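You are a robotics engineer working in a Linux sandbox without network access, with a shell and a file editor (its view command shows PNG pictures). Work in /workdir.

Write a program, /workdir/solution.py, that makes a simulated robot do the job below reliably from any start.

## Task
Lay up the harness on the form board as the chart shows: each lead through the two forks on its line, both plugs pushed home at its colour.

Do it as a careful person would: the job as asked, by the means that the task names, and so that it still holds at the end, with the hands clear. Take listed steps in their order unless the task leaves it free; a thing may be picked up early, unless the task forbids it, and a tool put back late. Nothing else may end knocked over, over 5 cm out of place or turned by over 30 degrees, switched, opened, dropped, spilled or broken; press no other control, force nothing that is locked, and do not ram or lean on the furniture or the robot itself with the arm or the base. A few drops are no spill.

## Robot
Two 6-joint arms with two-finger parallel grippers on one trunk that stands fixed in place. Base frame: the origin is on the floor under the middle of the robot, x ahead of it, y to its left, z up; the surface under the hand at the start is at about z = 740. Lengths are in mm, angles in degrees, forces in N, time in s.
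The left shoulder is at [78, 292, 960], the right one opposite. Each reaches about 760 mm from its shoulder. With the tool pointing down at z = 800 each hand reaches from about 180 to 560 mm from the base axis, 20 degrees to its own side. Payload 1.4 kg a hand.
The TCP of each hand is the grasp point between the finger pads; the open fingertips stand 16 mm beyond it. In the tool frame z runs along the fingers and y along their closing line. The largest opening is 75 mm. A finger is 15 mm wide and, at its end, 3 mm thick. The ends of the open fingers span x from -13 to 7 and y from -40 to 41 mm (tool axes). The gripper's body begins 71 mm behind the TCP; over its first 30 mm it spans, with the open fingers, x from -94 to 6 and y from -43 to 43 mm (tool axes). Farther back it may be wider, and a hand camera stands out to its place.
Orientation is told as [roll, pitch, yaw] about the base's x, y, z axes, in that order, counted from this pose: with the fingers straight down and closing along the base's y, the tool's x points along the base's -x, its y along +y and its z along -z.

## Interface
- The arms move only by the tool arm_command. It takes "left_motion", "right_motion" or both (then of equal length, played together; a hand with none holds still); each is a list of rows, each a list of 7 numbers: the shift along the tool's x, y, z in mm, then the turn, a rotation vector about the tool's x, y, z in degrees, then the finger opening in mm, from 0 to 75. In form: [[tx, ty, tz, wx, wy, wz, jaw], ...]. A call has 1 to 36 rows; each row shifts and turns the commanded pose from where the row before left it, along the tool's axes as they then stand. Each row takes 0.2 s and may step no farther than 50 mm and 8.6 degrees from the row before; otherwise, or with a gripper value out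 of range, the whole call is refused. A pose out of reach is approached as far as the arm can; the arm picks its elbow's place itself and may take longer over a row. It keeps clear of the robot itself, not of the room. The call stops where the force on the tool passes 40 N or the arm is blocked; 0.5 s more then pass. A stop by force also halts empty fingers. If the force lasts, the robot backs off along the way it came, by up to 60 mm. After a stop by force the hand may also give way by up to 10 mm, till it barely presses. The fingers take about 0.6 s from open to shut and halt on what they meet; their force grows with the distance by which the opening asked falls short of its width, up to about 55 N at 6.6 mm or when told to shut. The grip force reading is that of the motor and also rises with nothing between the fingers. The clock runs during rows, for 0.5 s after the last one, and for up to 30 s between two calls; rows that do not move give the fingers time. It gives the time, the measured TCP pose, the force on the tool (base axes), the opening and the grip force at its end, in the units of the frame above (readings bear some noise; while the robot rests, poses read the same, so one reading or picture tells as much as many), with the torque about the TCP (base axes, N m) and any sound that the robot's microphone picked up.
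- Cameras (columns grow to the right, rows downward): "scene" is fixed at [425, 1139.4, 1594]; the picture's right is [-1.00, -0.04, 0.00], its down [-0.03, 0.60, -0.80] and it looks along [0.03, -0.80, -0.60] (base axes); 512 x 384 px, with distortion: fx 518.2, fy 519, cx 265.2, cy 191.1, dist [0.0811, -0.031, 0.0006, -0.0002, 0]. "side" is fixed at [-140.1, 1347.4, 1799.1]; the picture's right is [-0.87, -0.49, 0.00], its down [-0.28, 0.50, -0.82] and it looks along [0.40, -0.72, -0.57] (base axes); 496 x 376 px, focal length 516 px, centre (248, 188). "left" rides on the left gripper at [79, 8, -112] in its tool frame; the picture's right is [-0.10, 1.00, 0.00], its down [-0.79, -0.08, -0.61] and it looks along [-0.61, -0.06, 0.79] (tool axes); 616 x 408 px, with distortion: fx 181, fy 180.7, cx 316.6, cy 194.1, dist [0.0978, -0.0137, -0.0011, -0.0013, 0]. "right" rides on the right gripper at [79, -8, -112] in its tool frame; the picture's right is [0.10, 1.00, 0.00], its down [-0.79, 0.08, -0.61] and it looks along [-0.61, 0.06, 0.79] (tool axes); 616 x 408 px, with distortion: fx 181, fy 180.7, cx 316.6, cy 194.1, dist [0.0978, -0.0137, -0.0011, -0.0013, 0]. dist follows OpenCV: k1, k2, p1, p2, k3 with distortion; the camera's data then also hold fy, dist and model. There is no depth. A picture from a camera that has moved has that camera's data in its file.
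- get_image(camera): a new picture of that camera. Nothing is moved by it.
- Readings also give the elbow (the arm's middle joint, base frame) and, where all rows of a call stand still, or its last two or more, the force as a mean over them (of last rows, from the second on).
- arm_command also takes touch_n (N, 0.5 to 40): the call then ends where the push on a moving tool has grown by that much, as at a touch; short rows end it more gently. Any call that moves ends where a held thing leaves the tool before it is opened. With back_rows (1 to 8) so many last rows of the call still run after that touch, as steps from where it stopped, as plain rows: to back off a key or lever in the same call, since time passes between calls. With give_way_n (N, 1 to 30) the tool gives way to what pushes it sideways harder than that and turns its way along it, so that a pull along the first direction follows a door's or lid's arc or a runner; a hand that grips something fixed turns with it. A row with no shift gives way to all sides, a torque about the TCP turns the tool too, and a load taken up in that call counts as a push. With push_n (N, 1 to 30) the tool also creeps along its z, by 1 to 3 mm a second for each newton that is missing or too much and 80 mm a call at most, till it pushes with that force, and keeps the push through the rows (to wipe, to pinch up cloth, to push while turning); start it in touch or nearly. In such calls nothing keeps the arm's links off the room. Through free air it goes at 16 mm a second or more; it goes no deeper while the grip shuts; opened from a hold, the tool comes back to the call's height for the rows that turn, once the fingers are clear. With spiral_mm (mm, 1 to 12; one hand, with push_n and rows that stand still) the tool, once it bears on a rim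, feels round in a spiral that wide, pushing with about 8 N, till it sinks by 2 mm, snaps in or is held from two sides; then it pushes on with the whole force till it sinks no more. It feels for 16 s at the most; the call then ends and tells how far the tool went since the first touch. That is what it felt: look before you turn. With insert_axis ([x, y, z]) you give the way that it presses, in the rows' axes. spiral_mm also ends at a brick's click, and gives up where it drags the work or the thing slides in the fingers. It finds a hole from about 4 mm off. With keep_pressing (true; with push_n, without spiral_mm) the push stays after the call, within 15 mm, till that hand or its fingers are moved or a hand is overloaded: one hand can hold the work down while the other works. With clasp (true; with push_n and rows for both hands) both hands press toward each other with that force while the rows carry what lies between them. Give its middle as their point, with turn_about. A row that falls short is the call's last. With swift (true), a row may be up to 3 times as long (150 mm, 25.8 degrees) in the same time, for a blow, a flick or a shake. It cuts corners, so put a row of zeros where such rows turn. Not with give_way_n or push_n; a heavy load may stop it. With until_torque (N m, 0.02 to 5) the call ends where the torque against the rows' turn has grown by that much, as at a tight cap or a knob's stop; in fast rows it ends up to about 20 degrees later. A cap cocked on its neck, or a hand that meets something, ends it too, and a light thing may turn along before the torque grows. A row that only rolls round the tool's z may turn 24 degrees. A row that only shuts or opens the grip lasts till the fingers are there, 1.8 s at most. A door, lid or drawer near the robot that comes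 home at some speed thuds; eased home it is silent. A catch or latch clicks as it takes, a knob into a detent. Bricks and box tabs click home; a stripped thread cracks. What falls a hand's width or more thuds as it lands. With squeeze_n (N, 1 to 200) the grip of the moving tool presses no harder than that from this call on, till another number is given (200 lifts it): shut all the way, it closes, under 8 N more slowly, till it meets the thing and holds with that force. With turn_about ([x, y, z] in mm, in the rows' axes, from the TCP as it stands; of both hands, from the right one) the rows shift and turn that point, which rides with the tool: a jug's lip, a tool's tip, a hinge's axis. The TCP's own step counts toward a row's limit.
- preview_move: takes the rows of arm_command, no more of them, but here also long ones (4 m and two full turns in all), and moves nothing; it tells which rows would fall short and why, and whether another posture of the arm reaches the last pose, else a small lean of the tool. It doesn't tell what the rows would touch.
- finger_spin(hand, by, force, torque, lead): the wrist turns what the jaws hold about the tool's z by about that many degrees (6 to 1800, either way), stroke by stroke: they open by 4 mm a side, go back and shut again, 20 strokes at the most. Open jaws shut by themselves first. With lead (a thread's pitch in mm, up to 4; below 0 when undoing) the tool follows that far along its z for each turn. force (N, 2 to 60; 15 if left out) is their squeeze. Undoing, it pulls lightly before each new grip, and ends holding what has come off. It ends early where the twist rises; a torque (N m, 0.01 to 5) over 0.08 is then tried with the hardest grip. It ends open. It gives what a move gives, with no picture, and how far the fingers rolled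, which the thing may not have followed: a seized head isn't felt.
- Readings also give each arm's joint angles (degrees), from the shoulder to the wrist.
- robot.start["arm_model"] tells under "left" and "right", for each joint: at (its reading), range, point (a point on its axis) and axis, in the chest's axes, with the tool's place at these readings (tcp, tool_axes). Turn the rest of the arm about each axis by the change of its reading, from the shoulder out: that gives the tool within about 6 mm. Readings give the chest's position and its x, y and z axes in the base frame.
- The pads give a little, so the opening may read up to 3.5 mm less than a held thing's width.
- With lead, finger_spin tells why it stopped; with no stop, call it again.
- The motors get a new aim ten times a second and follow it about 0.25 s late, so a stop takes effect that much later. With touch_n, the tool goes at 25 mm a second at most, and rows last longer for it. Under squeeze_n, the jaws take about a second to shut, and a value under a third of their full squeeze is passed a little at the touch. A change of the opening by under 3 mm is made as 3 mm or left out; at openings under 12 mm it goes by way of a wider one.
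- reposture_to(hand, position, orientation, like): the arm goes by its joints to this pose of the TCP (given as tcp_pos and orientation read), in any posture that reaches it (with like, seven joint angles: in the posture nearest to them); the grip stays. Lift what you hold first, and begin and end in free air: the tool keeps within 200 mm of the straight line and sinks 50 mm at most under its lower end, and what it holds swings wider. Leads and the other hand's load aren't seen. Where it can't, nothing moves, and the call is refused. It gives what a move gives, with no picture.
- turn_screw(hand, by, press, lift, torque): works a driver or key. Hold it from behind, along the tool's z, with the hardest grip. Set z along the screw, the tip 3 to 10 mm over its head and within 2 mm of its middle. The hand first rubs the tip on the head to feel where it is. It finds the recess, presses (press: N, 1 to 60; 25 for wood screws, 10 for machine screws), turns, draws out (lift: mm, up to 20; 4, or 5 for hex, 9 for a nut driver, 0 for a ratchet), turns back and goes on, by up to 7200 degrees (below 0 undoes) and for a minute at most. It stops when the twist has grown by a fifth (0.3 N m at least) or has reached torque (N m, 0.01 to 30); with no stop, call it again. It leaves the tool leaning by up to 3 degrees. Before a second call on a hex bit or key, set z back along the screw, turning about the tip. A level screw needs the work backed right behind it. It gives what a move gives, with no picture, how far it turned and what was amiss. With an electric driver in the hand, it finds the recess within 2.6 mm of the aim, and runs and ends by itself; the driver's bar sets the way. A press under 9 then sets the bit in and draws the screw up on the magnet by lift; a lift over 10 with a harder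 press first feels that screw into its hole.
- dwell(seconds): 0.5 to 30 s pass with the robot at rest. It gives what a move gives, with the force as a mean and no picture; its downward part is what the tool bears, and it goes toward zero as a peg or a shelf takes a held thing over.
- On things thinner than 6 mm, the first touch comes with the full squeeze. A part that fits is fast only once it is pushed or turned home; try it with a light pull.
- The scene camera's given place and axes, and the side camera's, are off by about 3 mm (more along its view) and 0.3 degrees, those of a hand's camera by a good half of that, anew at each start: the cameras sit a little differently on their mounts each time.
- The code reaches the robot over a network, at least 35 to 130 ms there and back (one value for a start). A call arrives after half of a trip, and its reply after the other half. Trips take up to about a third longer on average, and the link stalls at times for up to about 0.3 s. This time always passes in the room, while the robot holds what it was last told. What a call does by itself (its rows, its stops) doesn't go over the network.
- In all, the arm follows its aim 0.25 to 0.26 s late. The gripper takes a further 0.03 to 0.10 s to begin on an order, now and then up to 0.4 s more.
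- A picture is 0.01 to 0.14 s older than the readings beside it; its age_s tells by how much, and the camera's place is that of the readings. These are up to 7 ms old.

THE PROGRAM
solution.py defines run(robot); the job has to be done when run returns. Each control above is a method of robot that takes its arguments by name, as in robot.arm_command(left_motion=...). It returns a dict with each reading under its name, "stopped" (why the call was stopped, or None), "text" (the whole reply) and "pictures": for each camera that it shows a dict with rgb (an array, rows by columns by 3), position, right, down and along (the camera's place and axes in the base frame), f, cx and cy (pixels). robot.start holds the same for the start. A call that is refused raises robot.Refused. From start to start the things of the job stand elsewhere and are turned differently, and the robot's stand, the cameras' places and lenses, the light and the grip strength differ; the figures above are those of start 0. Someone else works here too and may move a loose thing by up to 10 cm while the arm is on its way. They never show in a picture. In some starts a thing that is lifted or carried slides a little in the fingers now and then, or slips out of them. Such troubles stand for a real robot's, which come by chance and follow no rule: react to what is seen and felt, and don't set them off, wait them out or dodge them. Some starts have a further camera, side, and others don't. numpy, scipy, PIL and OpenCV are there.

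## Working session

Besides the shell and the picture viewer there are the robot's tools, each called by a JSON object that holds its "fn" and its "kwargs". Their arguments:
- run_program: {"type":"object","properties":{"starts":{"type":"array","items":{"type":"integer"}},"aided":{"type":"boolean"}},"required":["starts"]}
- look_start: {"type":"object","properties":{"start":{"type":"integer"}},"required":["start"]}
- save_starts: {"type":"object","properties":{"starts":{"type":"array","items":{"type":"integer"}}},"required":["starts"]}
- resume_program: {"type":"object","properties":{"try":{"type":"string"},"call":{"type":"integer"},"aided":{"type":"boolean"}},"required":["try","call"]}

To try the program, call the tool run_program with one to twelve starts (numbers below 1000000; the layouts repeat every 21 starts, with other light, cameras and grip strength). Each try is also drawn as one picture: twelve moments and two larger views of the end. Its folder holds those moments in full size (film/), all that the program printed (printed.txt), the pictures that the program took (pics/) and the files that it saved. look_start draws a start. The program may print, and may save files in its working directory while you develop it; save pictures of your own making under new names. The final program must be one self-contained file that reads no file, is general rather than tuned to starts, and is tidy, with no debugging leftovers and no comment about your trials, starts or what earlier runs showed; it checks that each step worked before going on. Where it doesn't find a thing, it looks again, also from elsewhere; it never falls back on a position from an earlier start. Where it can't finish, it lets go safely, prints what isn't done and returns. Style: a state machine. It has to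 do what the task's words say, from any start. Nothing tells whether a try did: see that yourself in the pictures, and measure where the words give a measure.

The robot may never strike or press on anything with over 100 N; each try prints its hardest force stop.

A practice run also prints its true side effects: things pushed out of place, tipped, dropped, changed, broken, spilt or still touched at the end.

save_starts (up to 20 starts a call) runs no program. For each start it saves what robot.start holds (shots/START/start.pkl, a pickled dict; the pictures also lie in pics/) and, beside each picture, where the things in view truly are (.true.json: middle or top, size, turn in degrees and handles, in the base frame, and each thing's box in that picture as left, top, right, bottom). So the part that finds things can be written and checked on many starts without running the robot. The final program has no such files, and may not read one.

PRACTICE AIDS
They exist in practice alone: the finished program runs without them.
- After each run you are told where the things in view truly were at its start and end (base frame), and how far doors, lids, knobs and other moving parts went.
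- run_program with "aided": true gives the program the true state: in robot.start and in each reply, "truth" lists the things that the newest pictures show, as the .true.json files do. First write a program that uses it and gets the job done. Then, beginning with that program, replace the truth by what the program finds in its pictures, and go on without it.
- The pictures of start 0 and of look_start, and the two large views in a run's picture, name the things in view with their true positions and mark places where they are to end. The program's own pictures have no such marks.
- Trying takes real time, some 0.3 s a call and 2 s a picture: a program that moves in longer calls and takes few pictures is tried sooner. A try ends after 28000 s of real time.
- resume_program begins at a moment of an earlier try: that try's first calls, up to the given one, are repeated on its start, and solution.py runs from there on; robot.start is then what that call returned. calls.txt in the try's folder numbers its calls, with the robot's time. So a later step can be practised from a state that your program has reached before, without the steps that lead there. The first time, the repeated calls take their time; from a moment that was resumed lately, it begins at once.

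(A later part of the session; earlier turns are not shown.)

{"fn": "run_program", "kwargs": {"starts": [60,32,36,25,28,47,39,26,57], "aided": true}}

```text
start 60: the program ran to its end; ended at 640 s after 448 calls; force stops 0; side effects: none; picture: runs/047_start60/film.png
truly, at the start (base frame, mm): red lead middle [363.0, -11.0, 743.0]; red plug middle [378.0, 234.0, 747.0], turned -3.0 degrees; red plug middle [349.0, -255.0, 747.0], turned 177.0 degrees; blue lead middle [650.0, -308.0, 743.0]; blue plug middle [651.0, -1.0, 747.0], turned 4.0 degrees; blue plug middle [630.0, -614.0, 747.0], turned 175.0 degrees; yellow lead middle [670.0, 109.0, 743.0]; yellow plug middle [633.0, 404.0, 747.0], turned 7.0 degrees; yellow plug middle [705.0, -186.0, 747.0], turned -173.0 degrees; green lead middle [407.0, -278.0, 743.0]; green plug middle [388.0, -43.0, 747.0], turned 5.0 degrees; green plug middle [427.0, -512.0, 747.0], turned -175.0 degrees
truly, at the end (base frame, mm): red lead middle [544.0, -54.0, 760.0]; red plug middle [552.0, 157.0, 772.0], turned 1.0 degrees; red plug middle [608.0, -258.0, 773.0], turned 180.0 degrees; blue lead middle [532.0, -103.0, 761.0]; blue plug middle [464.0, 158.0, 772.0], turned 0.0 degrees; blue plug middle [558.0, -368.0, 771.0], turned 179.0 degrees; yellow lead middle [513.0, -80.0, 765.0]; yellow plug middle [597.0, 157.0, 772.0], turned 2.0 degrees; yellow plug middle [504.0, -348.0, 772.0], turned -180.0 degrees; green lead middle [509.0, -49.0, 762.0]; green plug middle [508.0, 158.0, 772.0], turned 0.0 degrees; green plug middle [452.0, -238.0, 772.0], turned -179.0 degrees
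 rA -1 rB -0 gA 0 gB -0 bA 0 bB -0 yA -1 yB -0
calls 448 time 640 states 64
real 1444

start 32: the program ran to its end; ended at 424 s after 307 calls; force stops 0; side effects: none; picture: runs/047_start32/film.png
truly, at the start (base frame, mm): red lead middle [384.0, 182.0, 743.0]; red plug middle [415.0, 425.0, 747.0], turned -7.0 degrees; red plug middle [353.0, -62.0, 747.0], turned 173.0 degrees; blue lead middle [750.0, -56.0, 743.0]; blue plug middle [773.0, 244.0, 747.0], turned 12.0 degrees; blue plug middle [729.0, -361.0, 747.0], turned 175.0 degrees; yellow lead middle [678.0, 117.0, 743.0]; yellow plug middle [667.0, 414.0, 747.0], turned 2.0 degrees; yellow plug middle [688.0, -180.0, 747.0], turned -178.0 degrees; green lead middle [403.0, -213.0, 743.0]; green plug middle [383.0, 21.0, 747.0], turned 5.0 degrees; green plug middle [423.0, -448.0, 747.0], turned -175.0 degrees
truly, at the end (base frame, mm): red lead middle [543.0, 45.0, 760.0]; red plug middle [552.0, 258.0, 772.0], turned 0.0 degrees; red plug middle [608.0, -158.0, 772.0], turned -180.0 degrees; blue lead middle [750.0, -56.0, 743.0]; blue plug middle [773.0, 244.0, 747.0], turned 12.0 degrees; blue plug middle [729.0, -361.0, 747.0], turned 175.0 degrees; yellow lead middle [512.0, 20.0, 763.0]; yellow plug middle [596.0, 258.0, 772.0], turned 0.0 degrees; yellow plug middle [504.0, -248.0, 772.0], turned 180.0 degrees; green lead middle [503.0, 40.0, 761.0]; green plug middle [508.0, 258.0, 772.0], turned 0.0 degrees; green plug middle [452.0, -138.0, 772.0], turned -180.0 degrees
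Not done: the blue lead, which is caught in the chart.
 rA 0 rB -0 gA 0 gB -0 bA -14 bB 93 yA 0 yB -0
calls 307 time 424 states 46
real 987

start 36: the program ran to its end; ended at 629 s after 456 calls; force stops 0; side effects: none; picture: runs/047_start36/film.png
truly, at the start (base frame, mm): red lead middle [376.0, 136.0, 743.0]; red plug middle [399.0, 380.0, 747.0], turned -5.0 degrees; red plug middle [353.0, -108.0, 747.0], turned 175.0 degrees; blue lead middle [654.0, -267.0, 743.0]; blue plug middle [677.0, 39.0, 747.0], turned -4.0 degrees; blue plug middle [632.0, -574.0, 747.0], turned 176.0 degrees; yellow lead middle [720.0, 21.0, 743.0]; yellow plug middle [714.0, 318.0, 747.0], turned 1.0 degrees; yellow plug middle [725.0, -276.0, 747.0], turned -179.0 degrees; green lead middle [412.0, -276.0, 743.0]; green plug middle [397.0, -41.0, 747.0], turned 4.0 degrees; green plug middle [428.0, -511.0, 747.0], turned -176.0 degrees
truly, at the end (base frame, mm): red lead middle [543.0, -55.0, 760.0]; red plug middle [552.0, 158.0, 772.0], turned -1.0 degrees; red plug middle [608.0, -258.0, 772.0], turned -179.0 degrees; blue lead middle [529.0, -106.0, 761.0]; blue plug middle [464.0, 158.0, 772.0], turned 0.0 degrees; blue plug middle [558.0, -368.0, 772.0], turned -179.0 degrees; yellow lead middle [512.0, -80.0, 765.0]; yellow plug middle [596.0, 158.0, 772.0], turned 0.0 degrees; yellow plug middle [504.0, -348.0, 772.0], turned -180.0 degrees; green lead middle [508.0, -49.0, 763.0]; green plug middle [508.0, 158.0, 772.0], turned 0.0 degrees; green plug middle [452.0, -238.0, 773.0], turned -179.0 degrees
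 rA 0 rB -0 gA 0 gB -0 bA 0 bB -0 yA 0 yB -0
calls 456 time 628 states 60
real 1416

start 25: the program ran to its end; ended at 686 s after 478 calls; force stops 0; side effects: none; picture: runs/047_start25/film.png
truly, at the start (base frame, mm): red lead middle [358.0, 186.0, 743.0]; red plug middle [367.0, 431.0, 747.0], turned -2.0 degrees; red plug middle [349.0, -59.0, 747.0], turned 178.0 degrees; blue lead middle [738.0, -118.0, 743.0]; blue plug middle [743.0, 185.0, 747.0], turned 8.0 degrees; blue plug middle [730.0, -423.0, 747.0], turned -178.0 degrees; yellow lead middle [731.0, 8.0, 744.0]; yellow plug middle [684.0, 299.0, 747.0], turned 8.0 degrees; yellow plug middle [763.0, -282.0, 747.0], turned 171.0 degrees; green lead middle [401.0, -250.0, 743.0]; green plug middle [397.0, -15.0, 747.0], turned 1.0 degrees; green plug middle [404.0, -485.0, 747.0], turned -179.0 degrees
truly, at the end (base frame, mm): red lead middle [543.0, -5.0, 760.0]; red plug middle [552.0, 208.0, 772.0], turned 0.0 degrees; red plug middle [608.0, -208.0, 773.0], turned -180.0 degrees; blue lead middle [538.0, -49.0, 764.0]; blue plug middle [464.0, 208.0, 772.0], turned 0.0 degrees; blue plug middle [558.0, -318.0, 773.0], turned -180.0 degrees; yellow lead middle [510.0, -31.0, 763.0]; yellow plug middle [596.0, 208.0, 772.0], turned -1.0 degrees; yellow plug middle [504.0, -298.0, 772.0], turned 180.0 degrees; green lead middle [503.0, -10.0, 761.0]; green plug middle [508.0, 208.0, 772.0], turned 0.0 degrees; green plug middle [452.0, -188.0, 772.0], turned -180.0 degrees
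 rA 0 rB -0 gA 0 gB -0 bA 0 bB -0 yA 0 yB -0
calls 478 time 686 states 67
real 1535

start 28: the program ran to its end; ended at 885 s after 617 calls; force stops 0; side effects: none; picture: runs/047_start28/film.png
truly, at the start (base frame, mm): red lead middle [383.0, 303.0, 743.0]; red plug middle [414.0, 546.0, 747.0], turned -7.0 degrees; red plug middle [352.0, 60.0, 747.0], turned 173.0 degrees; blue lead middle [747.0, -27.0, 743.0]; blue plug middle [714.0, 277.0, 747.0], turned 3.0 degrees; blue plug middle [769.0, -333.0, 747.0], turned -175.0 degrees; yellow lead middle [726.0, 192.0, 744.0]; yellow plug middle [769.0, 482.0, 747.0], turned 0.0 degrees; yellow plug middle [696.0, -94.0, 747.0], turned -165.0 degrees; green lead middle [377.0, -171.0, 743.0]; green plug middle [392.0, 64.0, 747.0], turned -4.0 degrees; green plug middle [362.0, -405.0, 747.0], turned 176.0 degrees
truly, at the end (base frame, mm): red lead middle [543.0, 96.0, 760.0]; red plug middle [552.0, 308.0, 772.0], turned 0.0 degrees; red plug middle [608.0, -108.0, 772.0], turned -180.0 degrees; blue lead middle [539.0, 58.0, 763.0]; blue plug middle [464.0, 308.0, 772.0], turned 0.0 degrees; blue plug middle [558.0, -218.0, 772.0], turned 179.0 degrees; yellow lead middle [510.0, 69.0, 763.0]; yellow plug middle [596.0, 308.0, 772.0], turned 1.0 degrees; yellow plug middle [504.0, -198.0, 772.0], turned 180.0 degrees; green lead middle [508.0, 101.0, 762.0]; green plug middle [508.0, 308.0, 772.0], turned 0.0 degrees; green plug middle [452.0, -88.0, 772.0], turned -180.0 degrees
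 rA 0 rB -0 gA 0 gB -0 bA 0 bB -0 yA 0 yB -0
calls 617 time 885 states 74
real 1992

start 47: the program ran to its end; ended at 675 s after 464 calls; force stops 0; side effects: none; picture: runs/047_start47/film.png
truly, at the start (base frame, mm): red lead middle [374.0, 105.0, 743.0]; red plug middle [384.0, 350.0, 747.0], turned -2.0 degrees; red plug middle [364.0, -140.0, 747.0], turned 178.0 degrees; blue lead middle [718.0, -138.0, 743.0]; blue plug middle [738.0, 168.0, 747.0], turned 0.0 degrees; blue plug middle [699.0, -444.0, 747.0], turned 176.0 degrees; yellow lead middle [737.0, 90.0, 744.0]; yellow plug middle [721.0, 381.0, 747.0], turned -4.0 degrees; yellow plug middle [740.0, -194.0, 747.0], turned 156.0 degrees; green lead middle [373.0, -282.0, 743.0]; green plug middle [390.0, -47.0, 747.0], turned -4.0 degrees; green plug middle [356.0, -516.0, 747.0], turned 176.0 degrees
truly, at the end (base frame, mm): red lead middle [543.0, -54.0, 760.0]; red plug middle [552.0, 157.0, 772.0], turned 1.0 degrees; red plug middle [608.0, -258.0, 773.0], turned 180.0 degrees; blue lead middle [529.0, -103.0, 763.0]; blue plug middle [464.0, 158.0, 772.0], turned 0.0 degrees; blue plug middle [558.0, -368.0, 772.0], turned -179.0 degrees; yellow lead middle [503.0, -100.0, 763.0]; yellow plug middle [596.0, 158.0, 772.0], turned 0.0 degrees; yellow plug middle [504.0, -348.0, 772.0], turned 180.0 degrees; green lead middle [506.0, -51.0, 762.0]; green plug middle [508.0, 158.0, 772.0], turned 0.0 degrees; green plug middle [452.0, -238.0, 772.0], turned -180.0 degrees
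 rA -1 rB -0 gA 0 gB -0 bA 0 bB -0 yA 0 yB -0
calls 464 time 675 states 61
real 1504

start 39: the program ran to its end; ended at 665 s after 478 calls; force stops 0; side effects: none; picture: runs/047_start39/film.png
truly, at the start (base frame, mm): red lead middle [363.0, -11.0, 743.0]; red plug middle [378.0, 234.0, 747.0], turned -3.0 degrees; red plug middle [349.0, -255.0, 747.0], turned 177.0 degrees; blue lead middle [650.0, -308.0, 743.0]; blue plug middle [651.0, -1.0, 747.0], turned 4.0 degrees; blue plug middle [630.0, -614.0, 747.0], turned 175.0 degrees; yellow lead middle [670.0, 109.0, 743.0]; yellow plug middle [633.0, 404.0, 747.0], turned 7.0 degrees; yellow plug middle [705.0, -186.0, 747.0], turned -173.0 degrees; green lead middle [407.0, -278.0, 743.0]; green plug middle [388.0, -43.0, 747.0], turned 5.0 degrees; green plug middle [427.0, -512.0, 747.0], turned -175.0 degrees
truly, at the end (base frame, mm): red lead middle [543.0, -55.0, 760.0]; red plug middle [552.0, 157.0, 772.0], turned 1.0 degrees; red plug middle [608.0, -258.0, 772.0], turned 180.0 degrees; blue lead middle [474.0, -199.0, 756.0]; blue plug middle [468.0, -344.0, 761.0], turned 65.0 degrees; blue plug middle [529.0, -336.0, 759.0], turned -15.0 degrees; yellow lead middle [513.0, -80.0, 764.0]; yellow plug middle [596.0, 157.0, 772.0], turned 1.0 degrees; yellow plug middle [504.0, -348.0, 772.0], turned 180.0 degrees; green lead middle [509.0, -49.0, 762.0]; green plug middle [508.0, 158.0, 772.0], turned 0.0 degrees; green plug middle [451.0, -238.0, 772.0], turned -178.0 degrees
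Not done: the blue lead.
 rA -1 rB -0 gA 0 gB -0 bA -494 bB -32 yA -1 yB -0
calls 478 time 665 states 67
real 1529

start 26: the program ran to its end; ended at 654 s after 464 calls; force stops 0; side effects: none; picture: runs/047_start26/film.png
truly, at the start (base frame, mm): red lead middle [374.0, 105.0, 743.0]; red plug middle [384.0, 350.0, 747.0], turned -2.0 degrees; red plug middle [364.0, -140.0, 747.0], turned 178.0 degrees; blue lead middle [718.0, -138.0, 743.0]; blue plug middle [738.0, 168.0, 747.0], turned 0.0 degrees; blue plug middle [699.0, -444.0, 747.0], turned 176.0 degrees; yellow lead middle [737.0, 90.0, 744.0]; yellow plug middle [721.0, 381.0, 747.0], turned -4.0 degrees; yellow plug middle [740.0, -194.0, 747.0], turned 156.0 degrees; green lead middle [373.0, -282.0, 743.0]; green plug middle [390.0, -47.0, 747.0], turned -4.0 degrees; green plug middle [356.0, -516.0, 747.0], turned 176.0 degrees
truly, at the end (base frame, mm): red lead middle [544.0, -54.0, 760.0]; red plug middle [553.0, 157.0, 772.0], turned 3.0 degrees; red plug middle [608.0, -258.0, 773.0], turned -179.0 degrees; blue lead middle [540.0, -96.0, 764.0]; blue plug middle [465.0, 158.0, 772.0], turned 2.0 degrees; blue plug middle [558.0, -368.0, 773.0], turned -179.0 degrees; yellow lead middle [510.0, -80.0, 762.0]; yellow plug middle [596.0, 158.0, 772.0], turned -1.0 degrees; yellow plug middle [504.0, -348.0, 772.0], turned -179.0 degrees; green lead middle [503.0, -60.0, 761.0]; green plug middle [509.0, 158.0, 772.0], turned 2.0 degrees; green plug middle [452.0, -238.0, 772.0], turned 180.0 degrees
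 rA -1 rB -0 gA 0 gB -0 bA 0 bB -0 yA 0 yB -0
calls 464 time 654 states 62
real 1502

start 57: the program ran to its end; ended at 598 s after 439 calls; force stops 0; side effects: none; picture: runs/047_start57/film.png
truly, at the start (base frame, mm): red lead middle [376.0, 136.0, 743.0]; red plug middle [399.0, 380.0, 747.0], turned -5.0 degrees; red plug middle [353.0, -108.0, 747.0], turned 175.0 degrees; blue lead middle [654.0, -267.0, 743.0]; blue plug middle [677.0, 39.0, 747.0], turned -4.0 degrees; blue plug middle [632.0, -574.0, 747.0], turned 176.0 degrees; yellow lead middle [720.0, 21.0, 743.0]; yellow plug middle [714.0, 318.0, 747.0], turned 1.0 degrees; yellow plug middle [725.0, -276.0, 747.0], turned -179.0 degrees; green lead middle [412.0, -276.0, 743.0]; green plug middle [397.0, -41.0, 747.0], turned 4.0 degrees; green plug middle [428.0, -511.0, 747.0], turned -176.0 degrees
truly, at the end (base frame, mm): red lead middle [544.0, -55.0, 760.0]; red plug middle [552.0, 158.0, 772.0], turned 1.0 degrees; red plug middle [608.0, -258.0, 772.0], turned -180.0 degrees; blue lead middle [544.0, -93.0, 763.0]; blue plug middle [464.0, 158.0, 772.0], turned 0.0 degrees; blue plug middle [557.0, -368.0, 773.0], turned -178.0 degrees; yellow lead middle [512.0, -80.0, 766.0]; yellow plug middle [596.0, 158.0, 772.0], turned -1.0 degrees; yellow plug middle [504.0, -348.0, 772.0], turned -180.0 degrees; green lead middle [509.0, -49.0, 762.0]; green plug middle [508.0, 158.0, 772.0], turned 0.0 degrees; green plug middle [452.0, -238.0, 772.0], turned -180.0 degrees
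 rA 0 rB -0 gA 0 gB -0 bA 0 bB -0 yA 0 yB -0
calls 439 time 598 states 61
real 1364
```

```bash
cd /workdir; ls; wc -l src/*; grep STATE runs/047_start39/trace.txt | cut -c1-160
```

```text
__pycache__
dev
pics
runs
shots
solution.py
src
start0
tmp
  131 src/a_geom.py
   59 src/b_board.py
  268 src/c_view.py
  302 src/d_arm.py
  110 src/e_plan.py
  203 src/f_find.py
  269 src/g_end.py
  344 src/h_job.py
 1686 total
0 STATE  find_the_board None
0 STATE  calibrate None
8 STATE  survey None
21 STATE  next_lead None
21 STATE  locate red
26 STATE  pick red
48 STATE  lift red
51 STATE  lay red
57 STATE  plug_in red
70 STATE  plug_in red
86 STATE  release red
90 STATE  inspect_plugs red
96 STATE  inspect_forks red
106 STATE  next_lead red
106 STATE  locate green
116 STATE  pick green
139 STATE  lift green
142 STATE  set_down green
149 STATE  pick green
157 STATE  lift green
160 STATE  lay green
165 STATE  plug_in green
177 STATE  plug_in green
189 STATE  release green
193 STATE  inspect_plugs green
197 STATE  inspect_forks green
207 STATE  next_lead green
207 STATE  locate blue
211 STATE  pick blue
213 STATE  pick blue
224 STATE  hoist blue
230 STATE  take_stock blue
236 STATE  locate blue
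266 STATE  pick blue
268 STATE  pick blue
269 STATE  give_up_lead blue
271 STATE  next_lead blue
271 STATE  locate yellow
275 STATE  pick yellow
298 STATE  lift yellow
301 STATE  set_down yellow
308 STATE  pick yellow
319 STATE  pick yellow
327 STATE  lift yellow
330 STATE  lay yellow
335 STATE  plug_in yellow
352 STATE  plug_in yellow
392 STATE  release yellow
396 STATE  inspect_plugs yellow
401 STATE  inspect_forks yellow
411 STATE  next_lead yellow
411 STATE  inspect_plugs red
415 STATE  next_lead red
415 STATE  inspect_plugs green
420 STATE  next_lead green
420 STATE  locate blue
430 STATE  pick blue
433 STATE  pick blue
445 STATE  pick blue
455 STATE  pick blue
466 STATE  pick blue
468 STATE  pick blue
469 STATE  give_up_lead blue
471 STATE  next_lead blue
471 STATE  inspect_plugs yellow
475 STATE  next_lead yellow
475 STATE  finish yellow
```

```bash
cd /workdir; cat src/a_geom.py src/b_*.py src/c_*.py
```

```text
import contextlib
import itertools

import cv2
import numpy as np
from scipy.spatial.transform import Rotation

# ---------------------------------------------------------------- poses (4 x 4, mm and degrees)

X, Y, Z = np.eye(3)
DOWN = np.diag([-1.0, 1.0, -1.0])


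def turn(vector):
    """Rotation matrix of a rotation vector in degrees."""
    return cv2.Rodrigues(np.radians(np.asarray(vector, float)))[0]


def turn_of(matrix):
    return np.degrees(Rotation.from_matrix(matrix).as_rotvec())


def pose(position=(0, 0, 0), rotation=np.eye(3)):
    out = np.eye(4)
    out[:3, :3], out[:3, 3] = rotation, position
    return out


def inv(t):
    return pose(-t[:3, :3].T @ t[:3, 3], t[:3, :3].T)


def apply(t, points):
    return np.asarray(points, float) @ t[:3, :3].T + t[:3, 3]


def shifted(t, shift):
    return pose(t[:3, 3] + shift, t[:3, :3])


def nudged(t, step):
    """The pose shifted by step[:3] and turned about its own origin by step[3:], in outer axes."""
    return pose(t[:3, 3] + step[:3], turn(step[3:]) @ t[:3, :3])


def step_between(a, b):
    """The step that nudges a to b."""
    return np.r_[b[:3, 3] - a[:3, 3], turn_of(b[:3, :3] @ a[:3, :3].T)]


def norm(v):
    return np.linalg.norm(v, axis=-1)


def unit(v):
    v = np.asarray(v, float)
    return v / np.maximum(norm(v), 1e-9)[..., None]


def ray_hits_boxes(origins, directions, boxes, reach=np.inf):
    """Whether each ray meets one of the axis-parallel boxes (n, 2, 3) within reach times its direction."""
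    d = np.where(np.abs(directions) < 1e-9, 1e-9, directions)[:, None]
    o = np.broadcast_to(origins, directions.shape)[:, None]
    t0, t1 = (boxes[None, :, 0] - o) / d, (boxes[None, :, 1] - o) / d
    enter, leave = np.minimum(t0, t1).max(2), np.maximum(t0, t1).min(2)
    return ((leave > np.maximum(enter, 0)) & (enter < reach)).any(1)


# ---------------------------------------------------------------- the arms' kinematics

JOINT_RANGE = np.array([[-148, 173], [-88, 118], [2, 175], [-88, 88], [2, 178], [-118, 118]], float)
SHOULDER_OUT, UPPER_ARM, FOREARM, WRIST = 20.0, 264.0, np.array([245.0, 0, 60.0]), 74.0
HAND = np.array([-44.0, 0, -166.3])
FOREARM_LENGTH = float(norm(FOREARM))
FOREARM_ANGLE = float(np.degrees(np.arctan2(FOREARM[2], FOREARM[0])))
FULL_STRETCH = UPPER_ARM + FOREARM_LENGTH
FINGERTIP, FINGER_EDGE, WIDEST = 16.0, 5.5, 75.0


class Chain:
    """Forward and inverse kinematics of one arm."""

    def __init__(self, base, mirror):
        self.base, self.mirror = np.asarray(base, float), mirror

    def frames(self, q):
        """Points and axes of the six joints, and the tool's pose."""
        m = self.mirror
        axes = (m * Z, Y, Y, Y, -m * X, -m * Z)
        links = (SHOULDER_OUT * X, UPPER_ARM * Z, FOREARM, -WRIST * Z, 0 * Z, HAND)
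        p, r, points, directions = self.base, np.eye(3), [], []
        for axis, angle, link in zip(axes, q - np.array([0, 0, 90, 90, 90, 0]), links):
            points.append(p)
            directions.append(r @ axis)
            r = r @ turn(axis * angle)
            p = p + r @ link
        return np.array(points), np.array(directions), pose(p, r @ DOWN)

    def forward(self, q):
        return self.frames(q)[2]

    def jacobian(self, q, point=None):
        """Motion of a point on the tool (mm) and the tool's turn (degrees) for a degree of each joint."""
        points, axes, tool = self.frames(q)
        point = tool[:3, 3] if point is None else point
        return np.hstack([np.radians(np.cross(axes, point - points)), axes]).T

    def solve(self, tool):
        """Joint angles for a pose, and how far the wrist stands from the shoulder."""
        r = tool[:3, :3] @ DOWN
        wrist = tool[:3, 3] - r @ HAND - self.base
        heading = np.degrees(np.arctan2(wrist[1], wrist[0]))
        back = turn(-heading * Z)
        m = back @ r
        pitch, side, roll = np.degrees([np.arctan2(m[0, 2], m[2, 2]), -np.arcsin(np.clip(m[1, 2], -1, 1)),
                                        np.arctan2(m[1, 0], m[1, 1])])
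        w = back @ wrist + turn(pitch * Y) @ (WRIST * Z) - SHOULDER_OUT * X
        stretch = np.hypot(w[0], w[2])
        cosine = (stretch ** 2 - UPPER_ARM ** 2 - FOREARM_LENGTH ** 2) / (2 * UPPER_ARM * FOREARM_LENGTH)
        bend = np.arccos(np.clip(cosine, -1, 1))
        lead = np.arctan2(FOREARM_LENGTH * np.sin(bend), UPPER_ARM + FOREARM_LENGTH * np.cos(bend))
        q2, q3 = np.degrees(np.arctan2(w[0], w[2]) - lead), np.degrees(bend) + FOREARM_ANGLE
        return np.array([self.mirror * heading, q2, q3, pitch + 180 - q2 - q3,
                         90 - self.mirror * side, -self.mirror * roll]), stretch

    def margin(self, tool):
        """How well a pose lies in reach: the least travel that a joint, or the stretched arm, has to spare."""
        q, stretch = self.solve(tool)
        return min((FULL_STRETCH - stretch) / 2.5, np.min(q - JOINT_RANGE[:, 0]), np.min(JOINT_RANGE[:, 1] - q))


# ---------------------------------------------------------------- the form board and the plugs
# Board frame: origin in the middle of the board's top, y along it towards the socket strip.

COLOURS = ("red", "green", "blue", "yellow")
BOARD_HALF = np.array([104.8, 329.6])
BOARD_THICKNESS = 12.0
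HOUSING_HEIGHT, HOUSING_DEPTH, HOUSING_HALF_WIDTH, STRIP_HALF_WIDTH = 38.0, 34.0, 20.0, 88.0
HOLE_HEIGHT, HOLE_HALF = 20.0, (7.3, 4.7)
FORKS = np.array([[0.0, 120.0], [40.0, -20.0], [-40.0, -20.0]])
# For each line: its socket in the strip, its second fork, its single socket, and its offset in the forks.
LINES = {"red": ((22, 269.8), 1, (78, -170.2), 5.0), "blue": ((-66, 269.8), 1, (28, -280.2), 1.6),
         "yellow": ((66, 269.8), 2, (-26, -260.2), -1.7), "green": ((-22, 269.8), 2, (-78, -150.2), -5.3)}
HOUSINGS = np.array([[(-STRIP_HALF_WIDTH, 269.8, 0), (STRIP_HALF_WIDTH, 269.8 + HOUSING_DEPTH, HOUSING_HEIGHT)]]
                    + [[(x - HOUSING_HALF_WIDTH, y - HOUSING_DEPTH, 0), (x + HOUSING_HALF_WIDTH, y, HOUSING_HEIGHT)]
                       for _, _, (x, y), _ in LINES.values()])

# Plug frame: origin in the middle of the body, y towards the nose, z through the broad face.
BODY_HALF, NOSE_LENGTH = np.array([10.0, 14.0, 7.5]), 12.0
BOOT, NOSE_TIP = -(BODY_HALF[1] + 4) * Y, (BODY_HALF[1] + NOSE_LENGTH) * Y
END_FOR_END = pose(NOSE_LENGTH / 2 * Y, turn(180 * Z))
# The body, the nose up to its chamfer, and the boot.
PLUG_BOXES = np.array([[-BODY_HALF, BODY_HALF], [(-7, 14, -4.5), (7, 24.5, 4.5)], [(-4.5, -28, -4.5), (4.5, -14, 4.5)]])
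BODY_ROUNDING, NOSE_ROUNDING = 1.4, 0.1
# Half the length, y and z of the dark line at the nose's root and of the edge of its dark tip.
NOSE_LINES = ((5.5, 14.0, 5.0), (4.0, 26.0, 2.5))
# From the middle of one plug's body to the other's.
LEAD_LENGTH = {"red": 486.0, "green": 466.0, "blue": 611.0, "yellow": 591.0}


def board_marks():
    """Points on the board's lines and edges: place, way along, way to the marked side, kind, colour."""
    marks = []

    def stroke(a, b, side, kind, colour, count, margin):
        a, b = np.asarray(a, float), np.asarray(b, float)
        for t in np.linspace(margin, 1 - margin, count):
            marks.append((a + (b - a) * t, unit(b - a), side, kind, colour))

    def rectangle(middle, u, v, inward, kind, colour, counts, margin=0.2):
        for a, b, count in ((u, v, counts[0]), (-u, v, counts[0]), (v, u, counts[1]), (-v, u, counts[1])):
            stroke(middle + a - b, middle + a + b, -inward * unit(a), kind, colour, count, margin)

    rectangle(0 * Z, BOARD_HALF[0] * X, BOARD_HALF[1] * Y, 1, "rim", "white", (60, 24), 0.02)
    for colour, (a, fork, b, offset) in LINES.items():
        line = [a, (a[0], a[1] - 36), FORKS[0] + (offset, 0), FORKS[fork] + (0.9 * offset, 0), (b[0], b[1] + 36), b]
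        for i, (count, margin) in enumerate(((4, 0.15), (10, 0.22), (10, 0.18), (12, 0.15), (4, 0.15))):
            stroke([*line[i], 0], [*line[i + 1], 0], X, "line", colour, count, margin)
        for (x, y), way in ((a, 1), (b, -1)):
            rectangle(np.array([x, y + 11.2 * way, HOUSING_HEIGHT + 0.3]), 13.05 * X, 9.1 * Y, 1, "label", colour, (5, 7))
            rectangle(np.array([x, y, HOLE_HEIGHT]), HOLE_HALF[0] * X, HOLE_HALF[1] * Z, -1, "hole", "grey", (3, 3))
    for fork, angle in itertools.product(FORKS, np.arange(16) * 22.5 + 11):
        out = turn(angle * Z) @ X
        marks.append((np.r_[fork, 0.8] + 16 * out, np.cross(Z, out), out, "foot", "white"))
    return [np.array(column) for column in zip(*marks)]


MARK_POINT, MARK_ALONG, MARK_SIDE, MARK_KIND, MARK_COLOUR = board_marks()


# ---------------------------------------------------------------- pictures

def sample(image, points):
    """Bilinear values of an image at pixel positions of any shape (..., 2)."""
    flat = np.asarray(points, np.float32).reshape(-1, 2)
    count = len(flat)
    grid = np.resize(flat, (count // 1000 + 1, 1000, 2)) if count else np.zeros((1, 1, 2), np.float32)
    values = cv2.remap(image, grid, None, cv2.INTER_LINEAR, borderMode=cv2.BORDER_REPLICATE)
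    return values.reshape(-1, *image.shape[2:])[:count].reshape(*np.shape(points)[:-1], *image.shape[2:])


def best_peaks(response, offsets, floor, spread):
    """For each row the strongest peak near offset 0: its offset, and whether there is one."""
    mid, before, after = response[:, 1:-1], response[:, :-2], response[:, 2:]
    worth = np.where((mid >= before) & (mid > after) & (mid > np.reshape(floor, (-1, 1))), mid, 0)
    worth = worth * np.exp(-0.5 * (offsets[1:-1] / spread) ** 2)
    i, rows = worth.argmax(1), np.arange(len(worth))
    b, m, a = before[rows, i], mid[rows, i], after[rows, i]
    fine = 0.5 * (b - a) / np.minimum(b - 2 * m + a, -1e-9)
    return offsets[i + 1] + np.clip(fine, -1, 1) * (offsets[1] - offsets[0]), worth[rows, i] > 0


def robust_step(residuals, state, centre, weights, scale):
    """One Gauss-Newton step on residuals(state), drawn towards centre; gives the new state and its covariance."""
    r = residuals(state)
    jac = np.stack([(residuals(state + 0.01 * e) - r) / 0.01 for e in np.eye(len(state))], 1)
    w = 4 / (1 + (r / scale) ** 2) ** 2
    covariance = np.linalg.inv(jac.T @ (jac * w[:, None]) + np.diag(weights))
    return state - covariance @ (jac.T @ (w * r) + weights * (state - centre)), covariance


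class View:
    """A picture with its camera. The camera's pose (x right, y down, z along) is refined against the board."""

    def __init__(self, picture, usual_white=np.zeros(3)):
        u, _, vt = np.linalg.svd(np.array([picture["right"], picture["down"], picture["along"]], float).T)
        self.camera = pose(picture["position"], u @ vt)
        self.focal = np.array([picture["f"], picture.get("fy", picture["f"])], float)
        self.centre = np.array([picture["cx"], picture["cy"]], float)
        self.dist = np.asarray(picture.get("dist", np.zeros(5)), float)
        rgb = np.asarray(picture["rgb"], np.float32)
        self.size = np.array(rgb.shape[1::-1])
        brightest = np.median(rgb[rgb.min(2) >= np.percentile(rgb.min(2), 97)], 0)
        self.white = brightest if brightest.sum() > 0.85 * usual_white.sum() else usual_white
        self.rgb = rgb / self.white.astype(np.float32)
        self.raw = rgb  # trace
        r, g, b = self.rgb.transpose(2, 0, 1)
        self.maps = {"red": np.maximum(0, r - g - 0.25 * np.maximum(g - b, 0)) / 0.6,
                     "green": np.maximum(0, g - r - 0.4 * np.maximum(b - g, 0)) / 0.35,
                     "blue": np.maximum(0, b - g - 0.08) / 0.4,
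                     "yellow": np.maximum(0, np.minimum(r, g) - b) / 0.65,
                     "white": self.rgb.min(2), "grey": self.rgb.mean(2)}
        self.blocked, self.fingers = np.zeros(rgb.shape[:2], bool), np.zeros(rgb.shape[:2], np.float32)
        self.purities = {}

    def purity(self, colour):
        """From 0 to 1, how surely each pixel has a lead's colour, be it lit or shaded."""
        if colour not in self.purities:
            r, g, b = self.rgb.transpose(2, 0, 1)
            lead, low, high = {"red": (r - np.maximum(g, b) - 2 * np.maximum(g - b - 0.05, 0), 0.2, 0.45),
                               "green": (g - np.maximum(r, b), 0.1, 0.3),
                               "blue": (b - np.maximum(r, g), 0.27, 0.42),
                               "yellow": (np.minimum(r, g) - b - np.abs(r - 1.1 * g), 0.15, 0.4)}[colour]
            self.purities[colour] = np.clip((lead / (self.rgb.max(2) + 0.06) - low) / (high - low), 0, 1)
        return self.purities[colour]

    def project(self, points, camera=None):
        camera = self.camera if camera is None else camera
        q = (np.asarray(points, float) - camera[:3, 3]) @ camera[:3, :3]
        depth = np.maximum(q[..., 2], 1e-3)
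        x, y = np.clip(q[..., 0] / depth, -3, 3), np.clip(q[..., 1] / depth, -3, 3)
        k1, k2, p1, p2, k3 = self.dist
        r2 = x * x + y * y
        radial = 1 + r2 * (k1 + r2 * (k2 + r2 * k3))
        uv = np.stack([x * radial + 2 * p1 * x * y + p2 * (r2 + 2 * x * x),
                       y * radial + p1 * (r2 + 2 * y * y) + 2 * p2 * x * y], -1) * self.focal + self.centre
        corner = np.sum((self.size / 2 / self.focal) ** 2)
        return np.where(((q[..., 2] < 5) | (r2 > 1.2 * corner))[..., None], -1e3, uv)

    def rays(self, pixels):
        matrix = np.array([[self.focal[0], 0, self.centre[0]], [0, self.focal[1], self.centre[1]], [0, 0, 1]])
        xy = cv2.undistortPoints(np.asarray(pixels, float).reshape(-1, 1, 2), matrix, self.dist)[:, 0]
        return np.c_[xy, np.ones(len(xy))] @ self.camera[:3, :3].T

    def open_at(self, pixels, border=3):
        """Whether pixels lie in the picture and clear of the robot."""
        inside = np.all((pixels > border) & (pixels < self.size - 1 - border), -1)
        u, v = np.moveaxis(np.clip(np.round(pixels), 0, self.size - 1).astype(int), -1, 0)
        return inside & ~self.blocked[v, u]

    def block_gripper(self):
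        """Marks the hand's own dark fingers and body in a hand camera's picture."""
        zone = np.zeros(self.blocked.shape, np.uint8)
        outline = np.array([(-62, -32), (62, -32), (168, 70), (100, 215), (-100, 215), (-168, 70)])
        cv2.fillPoly(zone, [np.round(outline * self.focal / 181 + self.centre).astype(np.int32)], 1)
        smooth = cv2.blur(self.rgb, (3, 3))
        dark = (smooth.max(2) < 0.36) & (np.ptp(smooth, axis=2) < 0.06)
        self.fingers = cv2.morphologyEx(zone & dark, cv2.MORPH_OPEN, np.ones((3, 3), np.uint8)).astype(np.float32)
        self.blocked = cv2.dilate(self.fingers.astype(np.uint8), np.ones((5, 5), np.uint8)) > 0

    # ---- the board

    def match_board(self, camera, span):
        """Looks across each visible mark for its line or edge. The camera is given in the board's frame."""
        uv = self.project(MARK_POINT, camera)
        along = unit(self.project(MARK_POINT + MARK_ALONG, camera) - uv)
        normal = along[:, ::-1] * (-1, 1)
        scale = np.sum((self.project(MARK_POINT + MARK_SIDE, camera) - uv) * normal, 1)
        normal, scale = normal * np.sign(scale)[:, None], np.abs(scale)
        sight = camera[:3, 3] - MARK_POINT
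        use = self.open_at(uv) & (scale > 0.12) & (scale < 20)
        use &= ~ray_hits_boxes(MARK_POINT, sight, HOUSINGS + [[1.0], [-1.0]], 1)
        use &= ~((MARK_KIND == "hole") & ((sight[:, 1] * MARK_POINT[:, 1] > 0) | (scale < 0.7)))
        use &= ~((MARK_KIND == "foot") & (scale < 0.6))
        index = np.flatnonzero(use)
        offsets = np.arange(-span - 4, span + 4.01, 0.5)
        points = uv[index, None] + offsets[:, None] * normal[index, None]
        profiles = np.zeros(points.shape[:2], np.float32)
        for colour in set(MARK_COLOUR[index]):
            rows = MARK_COLOUR[index] == colour
            profiles[rows] = sample(self.maps[colour], points[rows])
        is_line = MARK_KIND[index] == "line"
        inner = offsets[7:-7]
        sigma = np.where(is_line, np.clip(1.3 * scale[index], 0.75, 3), 1.0)[:, None, None]
        s = (offsets[None, None] - inner[None, :, None]) / sigma
        kernel = np.where(is_line[:, None, None], 0.2 * (1 - s * s), 0.5 * s) * np.exp(-0.5 * s * s) / sigma
        response = np.einsum("nij,nj->ni", kernel - kernel.mean(2, keepdims=True), profiles)
        floor = np.where(is_line, 0.035, np.where(np.isin(MARK_KIND[index], ("hole", "foot")), 0.1, 0.22))
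        found, ok = best_peaks(response, inner, floor, 0.8 * span)
        return index[ok], (uv[index] + found[:, None] * normal[index])[ok], normal[index][ok], len(index)

    def coarse_turn(self, frame, mount, extent):
        """The turn of the camera's carrier that lays the board's coloured marks best on their colours."""
        coloured = np.isin(MARK_COLOUR, COLOURS)
        points = (MARK_POINT + 3 * MARK_SIDE * (MARK_KIND == "label")[:, None])[coloured]
        layer = np.array([COLOURS.index(c) for c in MARK_COLOUR[coloured]])
        distance = np.stack([cv2.distanceTransform((self.maps[c] < 0.35).astype(np.uint8), cv2.DIST_L2, 3)
                             for c in COLOURS])
        best = np.zeros(3)
        for stride, count in ((2.0, int(np.ceil(extent / 2))), (1.0, 1)):
            near = np.exp(-0.5 * (np.minimum(distance, 99) / (2.5 * stride)) ** 2)
            scores = []
            for cell in itertools.product(range(-count, count + 1), repeat=3):
                angles = best + stride * np.array(cell)
                uv = self.project(points, nudged(frame, np.r_[0, 0, 0, angles]) @ mount)
                seen = self.open_at(uv, 0)
                u, v = np.round(uv[seen]).astype(int).T
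                scores.append((near[layer[seen], v, u].sum() + 0.5 * np.sum(~seen) - 0.05 * angles @ angles, *angles))
            best = np.array(max(scores)[1:])
        return best

    def fit_board(self, frame, mount, spread, start=np.zeros(6), spans=(9, 7, 5, 3, 2.5, 2.5)):
        """Refines frame (in the board's frame), which carries the camera at mount.

        Gives the step found, its covariance, and the counts of marks that fit and that should show."""
        state, weights = np.array(start, float), 1 / np.asarray(spread, float) ** 2
        covariance, fitting, shown = np.diag(1 / weights), 0, 0
        for span in spans:
            index, found, normal, shown = self.match_board(nudged(frame, state) @ mount, span)
            if len(index) < 12:
                return state, covariance, 0, shown

            def residuals(x):
                return np.sum((self.project(MARK_POINT[index], nudged(frame, x) @ mount) - found) * normal, 1)

            for _ in range(3):
                state, covariance = robust_step(residuals, state, 0, weights, span / 2.5)
            fitting = int(np.sum(np.abs(residuals(state)) < 0.7))
        return state, covariance, fitting, shown

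    # ---- plugs

    def plug_edges(self, plug, board):
        """Points (plug frame) on the plug's visible edges, their pixels, normals there, and which are on its outline.

        The others are where the nose begins and where its dark tip does. A normal points outwards or forwards."""
        eye = apply(inv(plug), self.camera[:3, 3])
        edges = [(np.array([x, y, z * np.sign(eye[2])]), X, Y, 0 * Y, 0, False)
                 for half, y, z in NOSE_LINES for x in np.linspace(-half, half, 8)]
        for (low, high), rounding, ways in zip(PLUG_BOXES, (BODY_ROUNDING, NOSE_ROUNDING), ((0, 1, 2), (1,))):
            middle, half = (low + high) / 2, (high - low) / 2
            for k, si, sj in itertools.product(ways, (-1, 1), (-1, 1)):
                ni, nj, way = si * np.eye(3)[k - 1], sj * np.eye(3)[k - 2], np.eye(3)[k]
                edge = middle + (ni + nj) * half
                if (ni @ (eye - edge)) * (nj @ (eye - edge)) < 0:
                    edges += [(edge + t * way, way, ni + nj, ni + nj, rounding, True)
                              for t in np.linspace(1.5 - half[k], half[k] - 1.5, int(half[k] * 0.7) + 1)]
        points, along, outward, corner, rounding, outline = map(np.array, zip(*edges))
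        across = unit(np.cross(along, eye - points))
        across *= np.sign(np.sum(across * outward, 1))[:, None]
        free = ~ray_hits_boxes(points + 1.5 * unit(eye - points), eye - points, PLUG_BOXES)
        for gap in (0.5, 2.0):
            free &= ~outline | ~ray_hits_boxes(eye, points + gap * across - eye, PLUG_BOXES)
        points = points + rounding[:, None] * (across - corner)
        on_board = apply(inv(board) @ plug, points)
        free &= ~ray_hits_boxes(on_board, apply(inv(board), self.camera[:3, 3]) - on_board, HOUSINGS + [[-1.5], [1.5]], 1)
        uv = self.project(apply(plug, points))
        normal = unit(self.project(apply(plug, points + along)) - uv)[:, ::-1] * (-1, 1)
        normal *= np.sign(np.sum((self.project(apply(plug, points + across)) - uv) * normal, 1))[:, None]
        free &= np.all((uv > 3) & (uv < self.size - 4), 1)
        for side in (-1.5, 1.5):
            free &= sample(self.fingers, uv + side * normal) < 0.5 + (side > 0)
        return points[free], uv[free], normal[free], outline[free]

    def match_plug(self, plug, board, colour, span):
        """Looks across the plug's outline for the edge of its colour, and across its nose for the shade at both ends."""
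        points, uv, normal, outline = self.plug_edges(plug, board)
        uv = uv + 0.7 * normal * outline[:, None]
        offsets = np.arange(-span - 3, span + 3.01, 0.5)
        lines = uv[:, None] + offsets[:, None] * normal[:, None]
        pure, light = sample(self.purity(colour), lines), sample(self.rgb, lines).max(2)
        s = offsets[None] - offsets[5:-5, None]
        falling, dip = (-0.5 * s * np.exp(-0.5 * s * s)).T, ((3 * s * s - 1) * np.exp(-1.5 * s * s)).T
        at_tip = points[:, 1:2] > NOSE_TIP[1] - 1
        shading = np.where(at_tip, light @ (-s * np.exp(-s * s)).T, 3 * light @ (dip - dip.mean(0)))
        shading *= pure @ np.abs(falling) > np.where(at_tip, 0.7, 1.3)
        found, ok = best_peaks(np.where(outline[:, None], pure @ falling, 4.5 * shading), offsets[5:-5], 0.35, 0.8 * span)
        edge = uv + found[:, None] * normal
        close = np.arange(-2.5, 2.51, 0.25)
        for _ in range(3):
            colours = sample(self.rgb, edge[:, None] + close[:, None] * normal[:, None])
            own, other = colours[:, :3].mean(1), colours[:, -3:].mean(1)
            share = np.einsum("nij,nj->ni", colours - other[:, None], own - other) / (norm(own - other)[:, None] ** 2 + 1e-6)
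            edge += (np.clip((np.clip(share, -0.1, 1.1).mean(1) - 0.5) * 5.25, -1, 1) * outline)[:, None] * normal
        ok &= outline | (span < 5)
        return points[ok], edge[ok], normal[ok], outline[ok], np.sum(outline)

    def fit_plug(self, board, colour, guess, spread, pivot=np.zeros(3), spans=(8, 6, 4, 3, 2.5, 2.5)):
        """Refines a plug's pose by its edges, within spread along and about its own axes through pivot.

        Gives the pose and the share of the outline that fits."""
        def moved(x):
            return guess @ nudged(pose(pivot), x[:6]) @ pose(-pivot)

        state, weights, share = np.zeros(7), 1 / np.r_[spread, 0.6] ** 2, 0.0
        for span in spans:
            points, found, normal, outline, shown = self.match_plug(moved(state), board, colour, span)
            if np.sum(outline) < 8:
                return guess, 0.0

            def residuals(x):
                return np.sum((self.project(apply(moved(x), points)) - found) * normal, 1) + x[6] * outline

            for _ in range(3):
                state, _ = robust_step(residuals, state, 0, weights, span / 2.2)
            share = np.sum(np.abs(residuals(state)[outline]) < 0.8) / max(shown, 20)
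        return moved(state), share


def fingertips(views, mount, opening):
    """The point between the open fingers' tips (tool frame), or None unless both have shown against the board."""
    brightest, view, pixels, zoom = np.max([v.maps["grey"] for v in views], 0), views[0], [], 4
    window = np.stack(np.meshgrid(np.arange(-12 * zoom, 12 * zoom), np.arange(-8 * zoom, 12 * zoom)), -1) / zoom
    for side in (-1, 1):
        grid = view.project([FINGER_EDGE, side * (opening / 2 + 1.5), FINGERTIP], mount) + window
        patch = sample(brightest, grid)
        ground = np.median(patch[:8 * zoom])
        finger = patch < (ground + patch.min()) / 2
        top = len(finger) - np.argmax(finger[::-1].sum(1) < 2 * zoom)
        tip = finger[top:top + 3 * zoom]
        if ground < 0.6 or len(tip) < 3 * zoom or np.ptp(np.nonzero(tip)[1]) > 8 * zoom:
            return None
        pixels.append(grid[top:top + 3 * zoom][tip].mean(0))
    rays = view.rays(pixels) @ view.camera[:3, :3] @ mount[:3, :3].T
    lengths = np.linalg.lstsq(np.c_[-rays[0], rays[1]], (opening + 1.5) * Y, rcond=None)[0]
    return mount[:3, 3] + lengths @ rays / 2
```

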